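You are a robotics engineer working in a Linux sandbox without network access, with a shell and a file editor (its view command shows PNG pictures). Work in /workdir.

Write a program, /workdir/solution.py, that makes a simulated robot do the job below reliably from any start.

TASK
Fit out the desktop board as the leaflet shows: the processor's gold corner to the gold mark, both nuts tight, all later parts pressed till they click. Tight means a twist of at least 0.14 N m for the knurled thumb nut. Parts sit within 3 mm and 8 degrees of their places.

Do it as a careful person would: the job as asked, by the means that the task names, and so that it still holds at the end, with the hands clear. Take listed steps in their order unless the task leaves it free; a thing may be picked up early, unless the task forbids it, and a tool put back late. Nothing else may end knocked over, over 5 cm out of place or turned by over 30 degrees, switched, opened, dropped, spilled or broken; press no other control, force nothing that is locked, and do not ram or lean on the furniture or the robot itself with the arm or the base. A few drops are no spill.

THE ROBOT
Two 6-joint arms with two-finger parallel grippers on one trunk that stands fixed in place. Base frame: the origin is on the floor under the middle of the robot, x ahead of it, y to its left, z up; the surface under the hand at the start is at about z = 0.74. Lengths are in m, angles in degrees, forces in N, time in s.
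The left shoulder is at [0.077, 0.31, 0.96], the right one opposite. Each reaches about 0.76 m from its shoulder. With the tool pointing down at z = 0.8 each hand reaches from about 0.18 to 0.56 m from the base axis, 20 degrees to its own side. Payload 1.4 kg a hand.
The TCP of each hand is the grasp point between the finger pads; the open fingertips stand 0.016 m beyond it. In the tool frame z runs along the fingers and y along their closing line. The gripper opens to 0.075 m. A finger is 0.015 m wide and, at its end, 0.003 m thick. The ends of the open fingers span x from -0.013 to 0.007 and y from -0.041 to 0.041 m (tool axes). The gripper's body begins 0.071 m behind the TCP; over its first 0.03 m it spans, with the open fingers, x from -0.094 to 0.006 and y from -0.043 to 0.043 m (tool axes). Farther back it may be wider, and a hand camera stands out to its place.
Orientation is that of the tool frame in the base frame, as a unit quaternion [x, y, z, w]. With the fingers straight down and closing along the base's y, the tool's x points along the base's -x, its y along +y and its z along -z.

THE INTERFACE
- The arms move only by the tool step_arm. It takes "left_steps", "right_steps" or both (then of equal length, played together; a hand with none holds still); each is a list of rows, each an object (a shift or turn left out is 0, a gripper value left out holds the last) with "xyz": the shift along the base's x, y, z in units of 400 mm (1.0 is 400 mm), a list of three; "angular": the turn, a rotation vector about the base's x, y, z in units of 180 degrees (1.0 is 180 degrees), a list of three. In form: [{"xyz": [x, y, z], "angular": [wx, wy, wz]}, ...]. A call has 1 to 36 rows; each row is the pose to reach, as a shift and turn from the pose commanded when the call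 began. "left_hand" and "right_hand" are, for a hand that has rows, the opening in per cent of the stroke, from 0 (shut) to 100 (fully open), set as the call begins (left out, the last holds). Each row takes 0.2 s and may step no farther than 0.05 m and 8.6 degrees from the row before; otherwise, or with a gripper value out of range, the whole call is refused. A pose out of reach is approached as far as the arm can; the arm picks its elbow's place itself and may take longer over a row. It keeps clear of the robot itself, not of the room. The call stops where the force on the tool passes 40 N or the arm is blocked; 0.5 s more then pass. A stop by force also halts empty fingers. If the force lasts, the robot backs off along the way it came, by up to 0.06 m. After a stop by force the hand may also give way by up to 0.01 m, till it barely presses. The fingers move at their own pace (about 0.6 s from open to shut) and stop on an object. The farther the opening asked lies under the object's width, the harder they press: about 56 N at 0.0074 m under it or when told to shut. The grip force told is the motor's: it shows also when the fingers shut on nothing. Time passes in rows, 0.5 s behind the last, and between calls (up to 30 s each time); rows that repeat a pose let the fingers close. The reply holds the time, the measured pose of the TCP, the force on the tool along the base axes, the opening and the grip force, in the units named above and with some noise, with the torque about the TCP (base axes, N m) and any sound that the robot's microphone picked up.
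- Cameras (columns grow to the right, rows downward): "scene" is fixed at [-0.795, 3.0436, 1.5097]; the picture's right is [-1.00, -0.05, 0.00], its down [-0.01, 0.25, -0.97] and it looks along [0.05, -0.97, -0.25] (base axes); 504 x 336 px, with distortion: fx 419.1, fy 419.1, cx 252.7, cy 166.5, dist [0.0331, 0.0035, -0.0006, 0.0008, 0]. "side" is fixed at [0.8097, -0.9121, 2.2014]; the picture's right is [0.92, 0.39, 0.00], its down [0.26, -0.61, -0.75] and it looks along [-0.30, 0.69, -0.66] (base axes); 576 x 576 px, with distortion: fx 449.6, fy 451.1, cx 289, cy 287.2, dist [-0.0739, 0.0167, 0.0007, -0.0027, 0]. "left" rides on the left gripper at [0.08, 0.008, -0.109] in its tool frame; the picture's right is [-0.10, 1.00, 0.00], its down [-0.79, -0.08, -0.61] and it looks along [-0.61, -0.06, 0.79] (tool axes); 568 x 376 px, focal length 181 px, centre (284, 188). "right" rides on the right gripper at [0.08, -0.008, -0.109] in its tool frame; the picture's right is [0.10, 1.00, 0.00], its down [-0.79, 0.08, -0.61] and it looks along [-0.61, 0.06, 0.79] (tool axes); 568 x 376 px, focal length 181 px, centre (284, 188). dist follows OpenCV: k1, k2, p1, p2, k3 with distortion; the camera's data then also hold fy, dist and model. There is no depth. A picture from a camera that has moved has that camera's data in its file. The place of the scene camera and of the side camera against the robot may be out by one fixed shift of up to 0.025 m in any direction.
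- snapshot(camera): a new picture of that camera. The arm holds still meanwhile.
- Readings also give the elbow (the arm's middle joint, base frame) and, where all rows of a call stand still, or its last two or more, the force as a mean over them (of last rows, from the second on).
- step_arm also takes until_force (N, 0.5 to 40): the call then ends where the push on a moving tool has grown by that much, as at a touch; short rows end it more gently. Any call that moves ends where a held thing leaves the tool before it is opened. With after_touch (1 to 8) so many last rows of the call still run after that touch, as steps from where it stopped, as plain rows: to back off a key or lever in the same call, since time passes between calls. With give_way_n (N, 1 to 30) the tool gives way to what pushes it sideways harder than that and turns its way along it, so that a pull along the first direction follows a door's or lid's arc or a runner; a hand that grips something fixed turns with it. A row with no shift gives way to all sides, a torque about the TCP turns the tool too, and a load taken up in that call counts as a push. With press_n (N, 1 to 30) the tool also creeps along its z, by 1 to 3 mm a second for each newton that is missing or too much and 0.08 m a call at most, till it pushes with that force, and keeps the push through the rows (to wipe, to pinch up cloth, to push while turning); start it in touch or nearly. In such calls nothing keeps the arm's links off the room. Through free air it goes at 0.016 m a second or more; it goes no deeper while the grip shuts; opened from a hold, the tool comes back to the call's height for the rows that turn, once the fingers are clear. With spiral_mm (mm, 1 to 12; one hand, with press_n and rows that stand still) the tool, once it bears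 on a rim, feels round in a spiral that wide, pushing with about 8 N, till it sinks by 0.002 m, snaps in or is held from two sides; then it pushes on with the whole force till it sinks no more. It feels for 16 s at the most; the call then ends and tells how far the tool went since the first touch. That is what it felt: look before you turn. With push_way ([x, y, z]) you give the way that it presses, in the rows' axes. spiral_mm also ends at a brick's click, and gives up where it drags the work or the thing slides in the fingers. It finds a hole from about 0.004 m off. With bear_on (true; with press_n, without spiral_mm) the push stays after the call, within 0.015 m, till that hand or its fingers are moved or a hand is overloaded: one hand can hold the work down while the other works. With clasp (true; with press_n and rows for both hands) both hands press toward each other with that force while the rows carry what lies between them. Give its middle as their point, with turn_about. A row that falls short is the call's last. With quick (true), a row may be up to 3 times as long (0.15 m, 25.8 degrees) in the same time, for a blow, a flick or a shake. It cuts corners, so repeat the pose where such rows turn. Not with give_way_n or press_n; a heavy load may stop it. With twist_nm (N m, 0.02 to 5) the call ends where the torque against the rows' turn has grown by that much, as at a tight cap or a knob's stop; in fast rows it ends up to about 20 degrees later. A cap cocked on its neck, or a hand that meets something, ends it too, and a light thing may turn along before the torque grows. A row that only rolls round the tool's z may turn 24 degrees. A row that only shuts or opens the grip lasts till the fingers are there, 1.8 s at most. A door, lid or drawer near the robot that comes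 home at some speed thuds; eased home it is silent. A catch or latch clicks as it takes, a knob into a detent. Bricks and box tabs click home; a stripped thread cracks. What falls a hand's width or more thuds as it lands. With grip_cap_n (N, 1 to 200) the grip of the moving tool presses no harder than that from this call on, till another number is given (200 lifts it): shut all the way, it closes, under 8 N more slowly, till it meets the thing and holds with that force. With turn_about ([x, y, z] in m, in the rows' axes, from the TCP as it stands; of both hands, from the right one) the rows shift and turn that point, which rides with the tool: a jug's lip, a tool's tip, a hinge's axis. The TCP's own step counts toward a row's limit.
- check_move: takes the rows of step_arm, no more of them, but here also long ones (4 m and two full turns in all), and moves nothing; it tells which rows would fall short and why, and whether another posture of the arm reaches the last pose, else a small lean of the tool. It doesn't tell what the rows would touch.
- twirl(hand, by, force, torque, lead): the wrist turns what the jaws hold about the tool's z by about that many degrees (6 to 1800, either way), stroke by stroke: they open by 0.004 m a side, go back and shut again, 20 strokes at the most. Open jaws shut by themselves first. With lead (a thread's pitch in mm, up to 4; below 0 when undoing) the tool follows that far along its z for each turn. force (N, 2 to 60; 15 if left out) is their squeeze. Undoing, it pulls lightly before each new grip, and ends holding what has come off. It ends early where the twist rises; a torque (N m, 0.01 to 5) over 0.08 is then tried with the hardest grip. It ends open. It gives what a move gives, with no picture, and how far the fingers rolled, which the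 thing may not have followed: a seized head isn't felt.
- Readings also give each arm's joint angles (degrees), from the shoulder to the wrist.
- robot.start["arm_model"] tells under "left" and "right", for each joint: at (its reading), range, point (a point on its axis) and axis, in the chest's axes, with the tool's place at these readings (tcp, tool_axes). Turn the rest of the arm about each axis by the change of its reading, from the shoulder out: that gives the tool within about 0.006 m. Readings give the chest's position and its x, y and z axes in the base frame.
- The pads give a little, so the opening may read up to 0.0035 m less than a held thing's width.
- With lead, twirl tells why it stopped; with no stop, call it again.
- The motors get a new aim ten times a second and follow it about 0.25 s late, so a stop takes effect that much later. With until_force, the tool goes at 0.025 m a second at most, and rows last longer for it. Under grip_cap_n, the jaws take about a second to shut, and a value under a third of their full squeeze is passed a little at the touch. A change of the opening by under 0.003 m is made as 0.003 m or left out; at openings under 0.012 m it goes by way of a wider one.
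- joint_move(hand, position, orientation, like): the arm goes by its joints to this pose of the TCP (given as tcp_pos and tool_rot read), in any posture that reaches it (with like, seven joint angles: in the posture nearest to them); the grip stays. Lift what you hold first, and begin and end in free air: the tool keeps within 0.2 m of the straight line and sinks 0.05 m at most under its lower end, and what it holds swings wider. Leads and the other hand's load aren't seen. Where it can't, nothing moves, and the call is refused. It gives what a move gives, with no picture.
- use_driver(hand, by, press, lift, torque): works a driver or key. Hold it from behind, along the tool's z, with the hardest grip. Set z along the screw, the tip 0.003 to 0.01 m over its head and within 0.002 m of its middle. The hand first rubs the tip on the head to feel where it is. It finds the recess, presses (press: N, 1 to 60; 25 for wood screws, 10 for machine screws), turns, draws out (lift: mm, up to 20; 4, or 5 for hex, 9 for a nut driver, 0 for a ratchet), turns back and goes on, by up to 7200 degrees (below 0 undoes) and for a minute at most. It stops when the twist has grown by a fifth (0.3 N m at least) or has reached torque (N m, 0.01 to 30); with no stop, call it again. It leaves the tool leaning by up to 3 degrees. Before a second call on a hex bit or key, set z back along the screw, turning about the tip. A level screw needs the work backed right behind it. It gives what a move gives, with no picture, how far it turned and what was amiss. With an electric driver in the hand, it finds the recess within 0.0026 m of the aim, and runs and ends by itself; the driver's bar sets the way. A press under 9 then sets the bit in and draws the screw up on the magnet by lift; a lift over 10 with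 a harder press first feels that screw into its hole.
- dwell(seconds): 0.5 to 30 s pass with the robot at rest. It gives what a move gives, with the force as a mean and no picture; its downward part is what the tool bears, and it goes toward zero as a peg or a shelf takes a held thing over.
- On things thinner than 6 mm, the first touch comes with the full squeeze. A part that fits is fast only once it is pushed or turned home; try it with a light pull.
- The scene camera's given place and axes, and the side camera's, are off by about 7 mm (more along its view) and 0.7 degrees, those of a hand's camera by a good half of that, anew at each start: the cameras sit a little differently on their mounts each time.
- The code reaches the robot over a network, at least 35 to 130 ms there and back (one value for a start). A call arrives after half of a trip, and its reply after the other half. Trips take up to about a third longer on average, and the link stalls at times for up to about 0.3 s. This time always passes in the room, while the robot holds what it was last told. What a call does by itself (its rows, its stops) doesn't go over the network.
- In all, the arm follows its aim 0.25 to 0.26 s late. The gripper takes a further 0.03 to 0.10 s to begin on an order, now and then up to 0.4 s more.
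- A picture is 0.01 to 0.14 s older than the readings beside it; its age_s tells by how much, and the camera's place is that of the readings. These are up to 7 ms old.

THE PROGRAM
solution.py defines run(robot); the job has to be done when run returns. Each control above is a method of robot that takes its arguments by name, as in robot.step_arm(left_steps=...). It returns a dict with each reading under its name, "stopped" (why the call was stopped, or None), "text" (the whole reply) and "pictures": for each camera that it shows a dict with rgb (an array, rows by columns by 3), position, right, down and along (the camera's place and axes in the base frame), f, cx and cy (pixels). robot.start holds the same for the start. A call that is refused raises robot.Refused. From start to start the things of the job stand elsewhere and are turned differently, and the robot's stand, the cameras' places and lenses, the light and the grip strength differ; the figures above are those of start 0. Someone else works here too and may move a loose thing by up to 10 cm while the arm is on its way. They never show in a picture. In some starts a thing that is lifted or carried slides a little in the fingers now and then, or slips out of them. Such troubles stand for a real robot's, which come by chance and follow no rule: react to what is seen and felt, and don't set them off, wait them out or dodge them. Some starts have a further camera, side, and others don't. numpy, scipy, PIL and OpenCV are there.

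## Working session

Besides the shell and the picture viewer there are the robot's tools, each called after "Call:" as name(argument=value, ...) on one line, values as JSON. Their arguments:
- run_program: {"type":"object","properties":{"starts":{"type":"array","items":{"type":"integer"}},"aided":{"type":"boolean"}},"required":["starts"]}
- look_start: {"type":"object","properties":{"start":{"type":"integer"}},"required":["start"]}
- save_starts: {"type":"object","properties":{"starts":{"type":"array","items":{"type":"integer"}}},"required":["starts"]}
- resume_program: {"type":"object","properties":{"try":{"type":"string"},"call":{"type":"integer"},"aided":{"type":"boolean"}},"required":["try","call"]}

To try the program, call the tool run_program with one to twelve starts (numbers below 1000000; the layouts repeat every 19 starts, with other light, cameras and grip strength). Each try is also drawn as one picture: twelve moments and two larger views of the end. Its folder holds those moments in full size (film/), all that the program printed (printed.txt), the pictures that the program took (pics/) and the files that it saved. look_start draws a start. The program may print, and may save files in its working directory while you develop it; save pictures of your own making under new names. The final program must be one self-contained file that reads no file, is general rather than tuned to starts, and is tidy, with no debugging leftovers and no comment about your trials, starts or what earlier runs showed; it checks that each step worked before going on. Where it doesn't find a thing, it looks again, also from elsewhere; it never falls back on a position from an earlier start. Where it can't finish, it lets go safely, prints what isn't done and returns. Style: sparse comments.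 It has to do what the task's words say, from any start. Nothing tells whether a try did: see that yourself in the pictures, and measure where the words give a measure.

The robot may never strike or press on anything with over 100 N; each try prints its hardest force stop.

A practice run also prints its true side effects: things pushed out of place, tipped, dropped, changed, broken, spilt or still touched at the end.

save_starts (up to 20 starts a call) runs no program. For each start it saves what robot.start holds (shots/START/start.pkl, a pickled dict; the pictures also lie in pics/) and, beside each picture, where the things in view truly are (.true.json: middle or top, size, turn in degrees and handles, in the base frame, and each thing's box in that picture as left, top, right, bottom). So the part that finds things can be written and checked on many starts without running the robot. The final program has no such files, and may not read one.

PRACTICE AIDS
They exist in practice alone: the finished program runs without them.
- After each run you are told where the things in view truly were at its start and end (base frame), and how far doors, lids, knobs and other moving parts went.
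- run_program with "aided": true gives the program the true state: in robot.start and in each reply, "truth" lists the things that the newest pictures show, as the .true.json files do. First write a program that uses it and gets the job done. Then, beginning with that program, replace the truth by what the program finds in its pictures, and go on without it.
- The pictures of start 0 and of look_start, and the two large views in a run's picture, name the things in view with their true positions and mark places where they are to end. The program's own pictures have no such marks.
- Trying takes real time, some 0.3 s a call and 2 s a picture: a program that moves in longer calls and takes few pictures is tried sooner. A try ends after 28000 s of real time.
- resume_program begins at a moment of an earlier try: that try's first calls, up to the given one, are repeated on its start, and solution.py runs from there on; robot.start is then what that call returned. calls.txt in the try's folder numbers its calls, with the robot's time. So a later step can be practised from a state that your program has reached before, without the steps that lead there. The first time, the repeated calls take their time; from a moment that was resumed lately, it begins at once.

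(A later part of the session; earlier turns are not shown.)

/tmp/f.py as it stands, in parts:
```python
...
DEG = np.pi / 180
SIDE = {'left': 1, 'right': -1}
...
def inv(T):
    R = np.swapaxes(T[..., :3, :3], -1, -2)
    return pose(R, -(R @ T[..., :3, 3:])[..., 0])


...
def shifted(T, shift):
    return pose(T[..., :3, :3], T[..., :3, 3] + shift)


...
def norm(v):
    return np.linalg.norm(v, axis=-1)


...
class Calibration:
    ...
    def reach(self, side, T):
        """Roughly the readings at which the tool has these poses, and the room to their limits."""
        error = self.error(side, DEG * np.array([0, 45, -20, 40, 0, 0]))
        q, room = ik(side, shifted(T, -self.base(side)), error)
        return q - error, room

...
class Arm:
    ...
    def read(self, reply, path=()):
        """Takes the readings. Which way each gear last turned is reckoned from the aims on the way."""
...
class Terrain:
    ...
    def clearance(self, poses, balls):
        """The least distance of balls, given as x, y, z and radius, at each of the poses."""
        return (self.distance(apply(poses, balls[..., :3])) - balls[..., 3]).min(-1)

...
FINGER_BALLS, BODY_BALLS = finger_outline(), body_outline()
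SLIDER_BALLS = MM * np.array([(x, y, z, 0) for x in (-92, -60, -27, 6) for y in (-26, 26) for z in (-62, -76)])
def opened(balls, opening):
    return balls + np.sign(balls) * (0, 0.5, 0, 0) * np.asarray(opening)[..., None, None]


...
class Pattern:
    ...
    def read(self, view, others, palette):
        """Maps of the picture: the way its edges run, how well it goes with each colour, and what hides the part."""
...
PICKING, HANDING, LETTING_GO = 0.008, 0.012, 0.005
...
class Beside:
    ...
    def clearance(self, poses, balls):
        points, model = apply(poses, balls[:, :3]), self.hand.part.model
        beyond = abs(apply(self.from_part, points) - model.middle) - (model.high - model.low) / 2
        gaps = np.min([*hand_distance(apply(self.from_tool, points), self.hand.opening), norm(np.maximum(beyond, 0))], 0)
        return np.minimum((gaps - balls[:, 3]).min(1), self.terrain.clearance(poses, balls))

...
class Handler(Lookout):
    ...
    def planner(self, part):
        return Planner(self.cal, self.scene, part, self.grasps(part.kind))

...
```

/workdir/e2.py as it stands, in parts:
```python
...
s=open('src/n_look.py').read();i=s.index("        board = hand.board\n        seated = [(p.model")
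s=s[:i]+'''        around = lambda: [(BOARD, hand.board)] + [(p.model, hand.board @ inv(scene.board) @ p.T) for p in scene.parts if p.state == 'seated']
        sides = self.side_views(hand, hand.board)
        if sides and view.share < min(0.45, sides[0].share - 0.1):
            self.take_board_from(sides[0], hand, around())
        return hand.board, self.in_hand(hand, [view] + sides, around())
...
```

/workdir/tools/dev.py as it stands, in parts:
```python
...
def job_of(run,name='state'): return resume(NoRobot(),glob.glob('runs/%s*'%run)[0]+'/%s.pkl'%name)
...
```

```bash
cd /workdir; cat src/o_pick.py
```

```text
# ---------------------------------------------------------------- taking hold

EASY_REACH, DRAG_FORCE, HIDDEN = 0.63, 6, 0.15
TIP = np.array([-0.75, 0, 15.5]) * MM


def beyond_reach(point):
    return min(norm((point - shoulder(side))[:2]) for side in SIDE) - EASY_REACH


def squared(G, planned):
    """A measured grasp as the closing fingers leave it: centred between them and square to them."""
    miss = planned @ inv(G)
    slip, turned = ANCHOR - apply(miss, ANCHOR), -rotvec(miss[:3, :3])[1]
    return pose(ry(turned), ANCHOR + slip * (1, 0, 1)) @ shifted(planned, -ANCHOR)


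class Beside:
    """The room beside a hand that holds a part in the air."""

    def __init__(self, terrain, hand):
        self.terrain, self.hand, self.from_tool, self.from_part = terrain, hand, inv(hand.tool), inv(hand.load)

    def clearance(self, poses, balls):
        points, model = apply(poses, balls[:, :3]), self.hand.part.model
        beyond = abs(apply(self.from_part, points) - model.middle) - (model.high - model.low) / 2
        gaps = np.min([*hand_distance(apply(self.from_tool, points), self.hand.opening), norm(np.maximum(beyond, 0))], 0)
        return np.minimum((gaps - balls[:, 3]).min(1), self.terrain.clearance(poses, balls))

    def way_out(self, T, opening):
        """How far open fingers have to draw back to be clear."""
        depths = np.arange(0.008, 0.06, 0.002)
        swept = np.vstack([opened(FINGER_BALLS, opening * share) for share in (0, 0.5, 1)])
        clear = self.clearance(T @ pose(p=-np.outer(depths, Z)), swept) > 0.005
        return depths[clear.argmax() if clear.any() else -1]


class Handler(Lookout):
    """Picks parts up, passes them from hand to hand and lays them down."""

    library = {}

    def grasps(self, kind):
        if kind not in self.library:
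            self.library = {kind: grasps_of(kind)}
        return self.library[kind]

    def planner(self, part):
        return Planner(self.cal, self.scene, part, self.grasps(part.kind))

    def widest(self, T, grasp, terrain, least):
        """The widest opening for a grasp that leaves the fingers room."""
        slacks = np.linspace(min(least, grasp.play[0]), grasp.play[0], 6)
        room = terrain.clearance(shifted(T, 0.004 * Z), opened(FINGER_BALLS, grasp.width[0] + slacks))
        return min(grasp.width[0] + slacks[np.argmax(np.minimum(np.minimum(room, 0.006), slacks / 2) + 0.01 * slacks)], 0.075)

    def approach(self, hand, part, grasp, room, way, depth, doubts, around, safe, slack=0):
        """Brings the open fingers round a part from depth away. Tells whether they got there."""
        prior, short = part.T, 0
        weights = np.array([1, min(0.005 / max(hand.opening - grasp.width[0], 0.001), 1), 1])
        for tries in range(6):
            view = self.look(hand)
            uncover(view, part.middle)
            fit = seek(part.sight, prior, *[doubt + 2 * self.unsteadiness(view, prior) for doubt in doubts], [view], lambda v: v.hand + around)
            note('again', '%.2f/%.2f/%.1f' % (fit.look, fit.share, fit.seen) + '!' * fit.surprise, difference(fit.T, prior), err(part, fit.T), 1e3 * np.sqrt(np.diag(self.unsteadiness(view, prior))[:3]), view=view, show=[(part.model, fit.T)])
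            if fit.surprise and (not fit.sure or fit.share < 0.58 and part.kind.apart(fit.T, prior)[0] > 0.009):
                fit = fit.near
            part.T = fit.T
            if part.kind.apart(part.T, prior)[0] > 0.012 or not safe(fit):
                return False
            T = part.T @ inv(grasp.G[0])
            hand.run_in(T, room, way, depth)
            miss = apply(inv(T) @ hand.tool, ANCHOR) - ANCHOR
            note('arrive', miss)
            if norm(miss * weights) < 0.0015 + 0.0003 * tries + slack:
                return True
            miss = T[:3, :3] @ miss
            short += miss @ way < -0.003
            if short == 2 and way[2] == -1 and norm(miss[:2]) < 0.003 < miss[2] < 0.009:
                prior = shifted(prior, 0.7 * miss[2] * Z)
            hand.glide(shifted(T, -way * (depth + 0.008)), 0.012)
            if short > 3:
                break
        return False

    def close(self, hand, part, grasp, T, bounds):
        """Shuts the fingers on the part at the pose T. Tells whether they hold it at its width."""
        held = hand.shut()
        note('shut', hand.opening, grasp.width, hand.reply[hand.side + '_finger_force'])
        if not held or not bounds[0] < hand.opening - grasp.width[0] < bounds[1]:
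            return False
        hand.part, part.state, part.misses, part.empties = part, 'held', 0, 0
        hand.pecks, hand.watched = 0, []
        hand.prior = squared(inv(hand.tool) @ T, grasp.G[0])
        hand.grasp = Grasps(hand.prior[None].copy(), grasp.width, grasp.cost, grasp.play)
        return True

    def descend(self, hand, part, grasp, opening, depth, slack=0):
        """Comes down on a lying part from depth above. Tells whether the fingers got there."""
        terrain = self.scene.terrain()
        self.go(hand, shifted(part.T @ inv(grasp.G[0]), (depth + 0.012) * Z), terrain, opening)
        home, tried = part.state == 'home', part.misses or part.drags
        doubts = [lying_doubt(part, part.T, *doubt) for doubt in ((2, 0.8, 0.7, 1.5), (6, 1, 2, 2 if home else 8))]
        safe = lambda fit: fit.sure or fit.seen < HIDDEN or (fit.look > 0.35 if home else tried and fit.look + fit.share / 2 > 0.35)
        return self.approach(hand, part, grasp, terrain, -Z, depth, doubts, self.scene.around([part]), safe, slack)

    def lift(self, hand, part, entry, grasp, around, over=0.0008):
        """Comes down on a part as entry says, and lifts it in a grasp. Tells the hand if it then holds the part."""
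        kind, terrain, T = part.kind, self.scene.terrain(), part.T @ inv(entry.G[0])
        opening, depth = self.widest(T, entry, around, PICKING), np.arange(0.008, 0.07, 0.004)
        depth = depth[np.argmax(terrain.clearance(shifted(T, np.outer(depth, Z)), hand_balls(opening + 0.004)) - 0.007 > -depth / 15)]
        depth = max(depth, apply(part.T, kind.hull)[:, 2].max() - apply(T, FINGER_BALLS[:, :3])[:, 2].min() + 0.003)
        note('pick', kind.name, hand.side, T, entry.width[0], opening, depth)
        if not self.descend(hand, part, entry, opening, depth):
            return None
        for rise in (0, 0.004) if grasp.width[0] < 0.01 else (0, 0.002, 0.0035, 0.005):
            if rise and grasp.width[0] < 0.01:
                hand.glide(shifted(hand.tool, rise * Z))
            elif rise:
                hand.run_in(shifted(part.T @ inv(entry.G[0]), rise * Z), around, -Z, 0.008)
            held = self.close(hand, part, grasp, part.T @ inv(entry.G[0]) @ grasp.G[0], (-0.0048 - over, over + 0.04 * grasp.width[0]))
            on_foam = part.sight is not kind and 0.003 < hand.opening - grasp.width[0] < 0.009
            part.empties += hand.opening < SHUT
            if not held:
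                hand.grip(opening)
            if not on_foam:
                break
        hand.glide(shifted(hand.tool, (depth + 0.012) * Z))
        return hand if held else None

    def pick(self, part, planner):
        """Takes the part from where it lies. Tells the hand that holds it, if one does."""
        grasps, kind, loose = planner.grasps, part.kind, planner.loose
        if min(ends.min() for ends in planner.ends.values()) == np.inf:
            raise Stuck('the place of the %s is out of reach' % kind.name)
        sunk = min(planner.terrain.height(part.middle), TABLE_Z + 0.005) - apply(part.T, kind.model.corners)[:, 2].min()
        poses = shifted(part.T, np.clip(sunk, 0, 0.0015 * (part.state == 'loose')) * Z) @ kind.twins[:1 if kind.turns else None]
        standing = kind.name == 'video card' and part.state == 'home'
        ways = [grasps] + [grasps.leaning(angle * DEG) for angle in (12, 20, 28) if standing]
        foam = 10 * (1 + 2 * part.misses) * (grasps.width > 0.01) * (part.sight is not kind)
        rate = lambda side, choice: rate_picks(self.cal, side, choice, poses, planner.terrain, loose)
        rated = {side: np.array([rate(side, way).min(0) + way.cost + foam for way in ways]) for side in SIDE}
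        step = planner.best({side: (grasps, rated[side].min(0), planner.ends[side] - grasps.cost) for side in SIDE})
        note('plan', step.cost, step.taker is not None, step.rest is not None)
        far = beyond_reach(part.middle) * (part.state != 'home')
        if far > 0.02 and step.cost > min(ends.min() for ends in planner.ends.values()) + 9 and self.drag(part, planner, step.cost - 7):
            return None
        if step.side is None and part.state == 'home':
            step = planner.best({side: (grasps, rated[side].min(0), np.zeros(len(grasps))) for side in SIDE})
            if step.side is None:
                raise Stuck('the %s cannot be got at' % kind.name)
        if step.side is None:
            hand, hold = self.any_hold(part, planner.terrain)
            if hand is None and (far > 0.02 or not self.drag(part, planner)):
                raise Stuck('the %s lies out of reach' % kind.name)
            if hand and self.lift(hand, part, hold, hold, planner.terrain, 0.012):
                if abs(hand.opening - hold.width[0] + 0.001) < 0.0013:
                    return hand
                self.lay_down(hand)
            return None
        k = np.argmin(abs(grasps.G - step.grasp.G).sum((1, 2)))
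        way = ways[rated[step.side][:, k].argmin()]
        part.T = poses[rate(step.side, way[[k]]).argmin()]
        hand = self.lift(self.hands[step.side], part, way[[k]], step.grasp, planner.terrain, 0.0008 if way is grasps else 0.006)
        if hand is None:
            grasps.shun(step.grasp.G[0])
            part.misses += 1
        return hand

    def touches(self, part, way, R, tips):
        """Poses of the shut fingers for drawing a part along a way, with their costs: hooked over its far edge, or on its top."""
        middle, outline = part.middle, apply(part.T, part.kind.hull)
        own, floor, across = Terrain([(Model(part.kind.body), part.T)], 0), outline[:, 2].min(), np.cross(way, Z)
        steps = np.arange(-0.02, 0.08, 0.001)
        heights = own.height(middle - np.outer(steps, way) + np.outer((-0.006, 0, 0.006), across)[:, None])
        ends = np.where(heights > floor + 0.002, steps, 0).max(1)
        top = heights[:, steps > ends.max() - 0.01].max()
        level = max(top - 0.007 - 0.006 * (len(part.drags) % 2), floor + 0.001)
        fingers = FINGER_BALLS[:, :3] @ R.transpose(0, 2, 1) - tips[:, None]
        behind = ends.max() + 0.003 + np.where(fingers[..., 2] < top + 0.002 - level, fingers @ way, 0).max(1)
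        askew = 250 * np.ptp(ends) + 3 * abs(R[:, :, 2] @ across) + 2 * abs(R[:, :, 0] @ way)
        yield pose(R, middle * (1, 1, 0) + level * Z - np.outer(behind, way) - tips), askew, top - level + 0.008
        for step, height in zip(steps[:41:5], heights.min(0)[:41:5]):
            if height > outline[:, 2].max() - 0.005 and part.kind.name != 'long heat sink':
                foot = ((outline[outline[:, 2] < floor + 0.0015] - middle) @ way).max() + step
                tipping = 5 * lack(foot, 0.008 + 0.7 * (height - floor)) + 30 * abs(step)
                yield pose(R, middle * (1, 1, 0) - step * way + (height + 0.002) * Z - tips), 9 + tipping + np.zeros(len(R)), 0

    def slides(self, part, planner, home):
        """Free shifts of a part on the table, each with roughly the cost of going on from where it ends."""
        middle, outline, found = part.middle, apply(part.T, part.kind.hull), []
        inward = rz(np.arctan2(*(middle - home)[1::-1]) + np.arange(90, 271, 15) * DEG) @ X
        for way in [*inward, self.scene.board[:3, 1] * np.sign((home - middle)[1])]:
            shifts = np.outer(np.arange(0.005, 0.111, 0.005), way)
            rubbing = planner.terrain.height(outline + np.vstack([0 * way, shifts])[:, None], 3) > outline[:, 2].min() + 0.003
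            free = rubbing[1:].sum(1) <= 1.25 * rubbing[0].sum()
            aside = abs(apply(inv(self.scene.board), outline + shifts[:, None])[..., 1] - self.scene.mat[:, 1].mean()).max(1)
            shifts = shifts[np.cumprod(free & (aside <= max(aside[0], np.ptp(self.scene.mat[:, 1]) / 2 - 0.005))) > 0][:1:-4]
            if len(shifts):
                cost = planner.prospects(shifted(part.T, shifts)) + 60 * np.maximum(norm((middle + shifts - home)[:, :2]) - EASY_REACH + 0.03, 0)
                found.append((cost.min(), shifts[np.argmin(cost + 8 * norm(shifts))]))
        return found

    def draggings(self, hand, part, planner, most):
        """The ways to draw a part to a better place, each as its cost, the hand, the touch, the shift and the depth of the hook."""
        middle, home = part.middle, shoulder(hand.side)
        yaw, tilt, roll = np.random.default_rng(0).uniform((-65, 15, -110), (65, 75, 110), (9000, 3)).T * DEG
        R = pointing(np.arctan2(*(middle - home)[1::-1]) + yaw, tilt, roll)
        R = R[self.cal.reach(hand.side, pose(R, middle - R @ TIP + 0.02 * (home - middle)))[1] > 0][:2000]
        tips = FINGER_BALLS[(R[:, 2] @ FINGER_BALLS[:, :3].T).argmin(1), :3]
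        R, tips = R[tips[:, 2] > 0.014], (R @ tips[..., None])[tips[:, 2] > 0.014, :, 0]
        now = planner.prospects(part.T[None])[0] + 60 * max(norm((middle - home)[:2]) - EASY_REACH + 0.03, 0)
        for after, shift in self.slides(part, planner, home) if len(R) else ():
            way = shift / norm(shift)
            for tools, cost, depth in self.touches(part, way, R, tips) if after < min(most, now - 0.6) else ():
                for out in (0.008, 0.016):
                    cost = cost + 4 * (self.cal.reach(hand.side, shifted(tools, out * (middle - home) * (1, 1, 0) / EASY_REACH))[1] < 0)
                for place, tried, hooked in part.drags:
                    cost = cost + (hooked == bool(depth)) * (1.5 + 7 * (norm(place - middle) < 0.008 and (tried @ way > 0.6 or not hooked)))
                touches = Grasps(inv(tools) @ part.T, np.zeros(len(R)), cost + after, np.zeros(len(R)))
                for share in (0, 1, 0.5):
                    T = shifted(part.T, share * shift + 0.001 * Z)[None]
                    touches.cost = touches.cost + rate_holds(self.cal, hand.side, touches, T, planner.terrain, 0, planner.loose, 1)[0] / 2
                    touches = touches[np.argsort(touches.cost)[:np.isfinite(touches.cost).sum()][:200]]
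                    if not len(touches):
                        break
                else:
                    yield touches.cost[0], hand, touches[[0]], shift + 0.01 * way * bool(depth), depth

    def drag(self, part, planner, most=np.inf):
        """Draws a part with the shut fingertips to where the rest costs less than most. Tells whether there was a way to try it."""
        found = [way for hand in self.hands.values() for way in self.draggings(hand, part, planner, most)]
        if not found:
            return False
        _, hand, touch, shift, depth = min(found, key=lambda f: f[0])
        note('drag', hand.side, _, part.T @ inv(touch.G[0]), shift, depth)
        part.drags.append((part.middle, shift / norm(shift), bool(depth)))
        if self.descend(hand, part, touch, 0, max(depth, 0.008), 0.002):
            point = apply(hand.tool, TIP)
            force = 2 * (point[2] < TABLE_Z + 0.008) if depth else DRAG_FORCE
            if force:
                hand.push(point, (force / 2, hand.sink(0.003, point)))
            hand.wipe(shift, force, point)
            note('dragged', apply(hand.tool, TIP) - point, hand.force)
            went = apply(hand.tool, TIP) - point
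            part.T = shifted(part.T, went * (1, 1, 0) * (0.85 if went[2] > -0.012 else 0.3))
            part.lose(part.middle)
            hand.relax(apply(hand.tool, TIP))
            hand.glide(shifted(hand.tool, 0.012 * Z - 0.004 * shift / norm(shift)))
        hand.glide(shifted(hand.tool, 0.025 * Z))
        return True

    def any_hold(self, part, terrain):
        """A hand and a grasp that get a part that lies awkwardly, no matter what follows."""
        found, middle, corners = [], part.middle, np.vstack([apply(part.T, solid.corners) for solid in part.kind.body])
        yaw, tilt, roll, rise = [g.ravel() for g in np.meshgrid(
            np.arange(-63, 64, 7) * DEG, np.arange(0, 59, 2) * DEG, np.arange(-90, 91, 15) * DEG, np.arange(0, 9, 1.5) * MM)]
        for hand in self.hands.values():
            R = pointing(np.arctan2(*(middle - shoulder(hand.side))[1::-1]) + yaw, tilt, roll)
            width = np.ptp(R[:, :, 1] @ corners.T, axis=1)
            G = inv(pose(R, middle + np.outer(rise - 0.001, Z) - R @ ANCHOR)) @ part.T
            holds = Grasps(G, width, 300 * rise + 60 * width + 6 * abs(R[:, 2, 1]), np.minimum(0.075 - width, 0.016))[width < WIDEST]
            cost = rate_stations(self.cal, hand.side, holds, part.T[None], terrain, PICKING)[0] + holds.cost if len(holds) else []
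            found += [(cost[k], hand, holds[[k]]) for k in varied(np.array(cost), 10)[:1]]
        return min(found, key=lambda f: f[0])[1:] if found else (None, None)

    def hand_over(self, giver, step, terrain):
        """Passes the part to the other hand. Tells whether that has taken it."""
        taker, part, scene = giver.other, giver.part, self.scene
        self.go(giver, step.meeting, terrain)
        own = self.in_hand(giver, [giver.look()], scene.around())
        part.T, width, unknown = giver.load, step.taker.width[0], own.covariance * 2
        T, expected = part.T @ inv(step.taker.G[0]), part.T
        opening, room = width + min(HANDING, step.taker.play[0]), Beside(terrain, giver)
        depth = room.way_out(T, opening)
        note('hand over', giver.side, giver.tool, T, width, depth, hands_apart(giver.grasp, step.taker))
        doubt = unknown + about(part.T, part.middle, spread(1.8, 1.2))

        def safe(fit):
            slip = unknown @ np.linalg.solve(doubt, difference(part.T, expected))
            giver.grasp.G[0] = giver.prior = inv(giver.tool) @ moved(expected, slip)
            return (fit.sure or own.sure) and hands_apart(giver.grasp, step.taker)[0] > 0.0008

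        if hands_apart(giver.grasp, step.taker)[0] < 0.0008:
            return False
        try:
            taker.travel(T @ pose(p=-max(STAND_OFF, depth + 0.015) * Z), terrain, opening)
        except Stuck:
            note('no way to meet')
            return False
        taken = (self.approach(taker, part, step.taker, room, T[:3, 2], depth, (doubt, 6 * doubt), scene.around(), safe)
                 and self.close(taker, part, step.taker, part.T, (-0.003, 0.0015) if part.kind.turns else (-0.0016, 0)))
        keeper, leaver = (taker, giver) if taken else (giver, taker)
        leaver.part = None
        leaver.grip(giver.grasp.width[0] + min(HANDING, giver.grasp.play[0]) if taken else opening)
        depth = Beside(terrain, keeper).way_out(leaver.tool, leaver.opening)
        leaver.glide(leaver.tool @ pose(p=-max(STAND_OFF, depth + 0.015) * Z))
        leaver.park(terrain)
        return taken

    def release(self, hand, T, terrain, state):
        part, hand.part, hand.droop = hand.part, None, np.zeros(6)
        hand.grip(self.widest(hand.tool, hand.grasp, terrain, LETTING_GO))
        part.T, part.state, part.trust = T, state, 1
        depth = apply(T, part.kind.hull)[:, 2].max() - apply(hand.tool, FINGER_BALLS[:, :3])[:, 2].min()
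        hand.glide(shifted(hand.tool, (depth + 0.02) * Z))

    def set_down(self, hand, T, terrain):
        self.go(hand, shifted(T, 0.012 * Z) @ inv(hand.grasp.G[0]), terrain)
        hand.run_in(shifted(T, 0.007 * Z) @ inv(hand.grasp.G[0]), terrain)
        hand.sink(hand.load[2, 3] - T[2, 3] + 0.001, T[:3, 3])
        note('lay down', T, hand.load)
        part = hand.part
        part.layings += 1
        self.release(hand, shifted(T, (hand.load[:3, 3] - T[:3, 3]) * (1, 1, 0)), terrain, 'loose')
        part.T = self.scene.settle(part.kind, part.T)

    def lay_down(self, hand):
        """Puts the held part on a free place of the mat or the rack: on a rest if it can, else as low as the fingers allow."""
        kind, planner, yaws = hand.part.kind, self.planner(hand.part), np.arange(12)[:, None] * 30 * DEG
        spots = planner.spots(0.025)
        spots = spots[norm((spots - shoulder(hand.side))[:, :2]) < EASY_REACH - 0.03]
        steady, tilted, others = [
            np.vstack([kind.lying(rest, yaws, spots, tilt).reshape(-1, 4, 4) for rest in rests for tilt in tilts]) for rests, tilts in (
                (kind.steady, [np.eye(3)]), (kind.steady, [turn(k, a * DEG) for k in (0, 1) for a in (-14, 14)]), (RESTS, [np.eye(3)]))]
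        upright = np.vstack([pose(pointing(yaw, 15 * DEG), spots) for yaw in yaws[:, 0]]) @ hand.grasp.G[0]
        outline = np.vstack([kind.hull, apply(inv(hand.grasp.G[0]), opened(FINGER_BALLS, hand.opening)[:, :3])])
        upright[:, 2, 3] = np.tile(spots[:, 2], 12) - (outline @ upright[0, 2, :3]).min()
        for poses in map(planner.free, (steady, tilted, others, upright)):
            outline = apply(poses, kind.hull[::3])
            poses = poses[outline[..., 0].min(1) - np.ptp(outline[..., 2], axis=1) > 0.295]
            poses = poses[np.argsort(norm(poses[:, :2, 3] - (0.39, 0.12 * SIDE[hand.side])))[:4000]]
            cost = rate_holds(self.cal, hand.side, hand.grasp, shifted(poses, 0.002 * Z), planner.terrain, LETTING_GO, planner.loose)[:, 0]
            chosen = varied(cost, 120) if len(cost) else []
            if len(chosen):
                chosen = chosen[np.argsort(cost[chosen] + planner.prospects(poses[chosen]))[:20]]
                best = chosen[np.argmin(cost[chosen] + planner.roughly(planner.prospects, poses[chosen]))]
                return self.set_down(hand, poses[best], planner.terrain)
        raise Stuck('there is no place to lay the %s down' % kind.name)
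```

```bash
cd /workdir; ls runs/053_start208/*.pkl runs/053_start201/*.pkl | tr '\n' ' '; cat > t190.py <<'E'
exec(open('tools/dev.py').read())
import time
for run in ('053_start208','053_start201'):
    job=job_of(run,'after_clock_cell' if run.endswith('208') else 'after_stick_drive')
    part=[p for p in job.scene.parts if p.kind.name=='clock cell'][0]
    print(run,part.state,part.middle)
    pl=job.planner(part);g=pl.grasps
    print('ends',{s:(e.min(),np.isfinite(e).sum()) for s,e in pl.ends.items()},len(g))
    poses=part.T@part.kind.twins[:1 if part.kind.turns else None]
    print(len(poses),part.kind.turns)
    for side in SIDE:
        upward=np.float32(poses[:,2,:3])@np.float32(g.G[:,1:3,:3]).transpose(1,2,0)
        pairs=np.argwhere((upward[1]<0.05)&(abs(upward[0])<0.55));at,held=pairs.T
        tools,width=poses[at]@inv(g.G[held]),g.width[held]
        room=job.cal.reach(side,tools)[1];ok=np.flatnonzero(room>0.5*DEG)
        t=pl.terrain
        tips=t.clearance(shifted(tools[ok],0.0012*Z),opened(FINGER_BALLS[:40],width[ok]+PICKING))
        near=t.clearance(shifted(tools[ok],0.003*Z),opened(FINGER_BALLS,width[ok]+PICKING))
        b=t.clearance(tools[ok],BODY_BALLS);s=t.clearance(tools[ok],opened(SLIDER_BALLS,width[ok]+PICKING))
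        a=tips>=0
        print(side,len(pairs),len(ok),'tips',a.sum(),'near',(a&(near>-0.0007)).sum(),'body',(a&(near>-0.0007)&(b>0.003)).sum(),'slider',(a&(near>-0.0007)&(b>0.003)&(s>0.003)).sum())
        if a.any(): print('  best near',np.sort(near[a])[-3:],'b',np.sort(b[a])[-3:],'s',np.sort(s[a])[-3:], 'widths',np.unique(np.round(width[ok][a],3)))
        if len(ok): print('  best tips',np.sort(tips)[-3:])
    for p in job.scene.parts:
        if p.T is not None and norm(p.middle-part.middle)<0.13: print('   ',p.kind.name,p.state,np.round(p.middle,3))
E
(ulimit -v 3000000; timeout 100 python3 -u t190.py)
```

```text
runs/053_start201/after_clock_cell.pkl runs/053_start201/after_cooler.pkl runs/053_start201/after_drive_heat_sink.pkl runs/053_start201/after_fan.pkl runs/053_start201/after_long_heat_sink.pkl runs/053_start201/after_long_heat_sink1.pkl runs/053_start201/after_processor.pkl runs/053_start201/after_socket_frame.pkl runs/053_start201/after_square_heat_sink.pkl runs/053_start201/after_stick_drive.pkl runs/053_start201/after_survey.pkl runs/053_start201/after_thumb_nut.pkl runs/053_start201/after_thumb_nut1.pkl runs/053_start201/log_00047.pkl runs/053_start201/log_00077.pkl runs/053_start201/log_00108.pkl runs/053_start201/log_00139.pkl runs/053_start201/log_00274.pkl runs/053_start201/log_00407.pkl runs/053_start201/log_00422.pkl runs/053_start201/log_00461.pkl runs/053_start201/log_00511.pkl runs/053_start201/log_00565.pkl runs/053_start201/log_00771.pkl runs/053_start201/log_00782.pkl runs/053_start201/log_00831.pkl runs/053_start201/log_00870.pkl runs/053_start201/log_01130.pkl runs/053_start201/log_01226.pkl runs/053_start201/state.pkl runs/053_start208/after_buzzer.pkl runs/053_start208/after_clock_cell.pkl runs/053_start208/after_cooler.pkl runs/053_start208/after_drive_heat_sink.pkl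 runs/053_start208/after_fan.pkl runs/053_start208/after_long_heat_sink.pkl runs/053_start208/after_long_heat_sink1.pkl runs/053_start208/after_memory_stick.pkl runs/053_start208/after_memory_stick1.pkl runs/053_start208/after_processor.pkl runs/053_start208/after_security_module.pkl runs/053_start208/after_socket_frame.pkl runs/053_start208/after_square_heat_sink.pkl runs/053_start208/after_start_button.pkl runs/053_start208/after_stick_drive.pkl runs/053_start208/after_survey.pkl runs/053_start208/after_thumb_nut.pkl runs/053_start208/after_thumb_nut1.pkl runs/053_start208/log_00047.pkl runs/053_start208/log_00085.pkl runs/053_start208/log_00117.pkl runs/053_start208/log_00197.pkl runs/053_start208/log_00327.pkl runs/053_start208/log_00438.pkl runs/053_start208/log_00453.pkl runs/053_start208/log_00484.pkl runs/053_start208/log_00556.pkl runs/053_start208/log_00599.pkl runs/053_start208/log_00677.pkl runs/053_start208/log_00684.pkl runs/053_start208/log_00690.pkl runs/053_start208/log_00697.pkl runs/053_start208/log_00743.pkl runs/053_start208/log_00791.pkl runs/053_start208/log_00818.pkl runs/053_start208/log_00860.pkl runs/053_start208/log_00888.pkl runs/053_start208/log_00924.pkl runs/053_start208/log_01009.pkl runs/053_start208/log_01202.pkl runs/053_start208/log_01325.pkl runs/053_start208/log_01365.pkl runs/053_start208/state.pkl 053_start208 home [0.59 0.13 0.75]
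ends {'left': (np.float64(10.524137590706875), np.int64(6)), 'right': (np.float64(3.516001683313269), np.int64(114))} 4696
1 2
left 2218 36 tips 3 near 2 body 0 slider 0
  best near [-0.  0.  0.] b [-0.1  -0.09 -0.07] s [-0.    0.    0.01] widths [0.02]
  best tips [0. 0. 0.]
right 2218 14 tips 3 near 2 body 0 slider 0
  best near [-0.  0.  0.] b [-0.1  -0.09 -0.07] s [-0.    0.    0.01] widths [0.02]
  best tips [0. 0. 0.]
    clock cell home [0.59 0.13 0.75]
    security module loose [0.49 0.07 0.74]
    wireless module loose [0.55 0.1  0.74]
053_start201 home [0.64 0.18 0.75]
ends {'left': (np.float64(10.376724387455752), np.int64(4)), 'right': (np.float64(inf), np.int64(0))} 4696
1 2
left 2218 35 tips 1 near 1 body 0 slider 0
  best near [0.] b [-0.06] s [0.01] widths [0.02]
  best tips [-0. -0.  0.]
right 2218 0 tips 0 near 0 body 0 slider 0
    clock cell home [0.64 0.18 0.76]
    security module loose [0.71 0.13 0.74]
    wireless module loose [0.6  0.13 0.74]
    network card loose [0.54 0.15 0.75]
    video card home [0.7  0.26 0.78]
```

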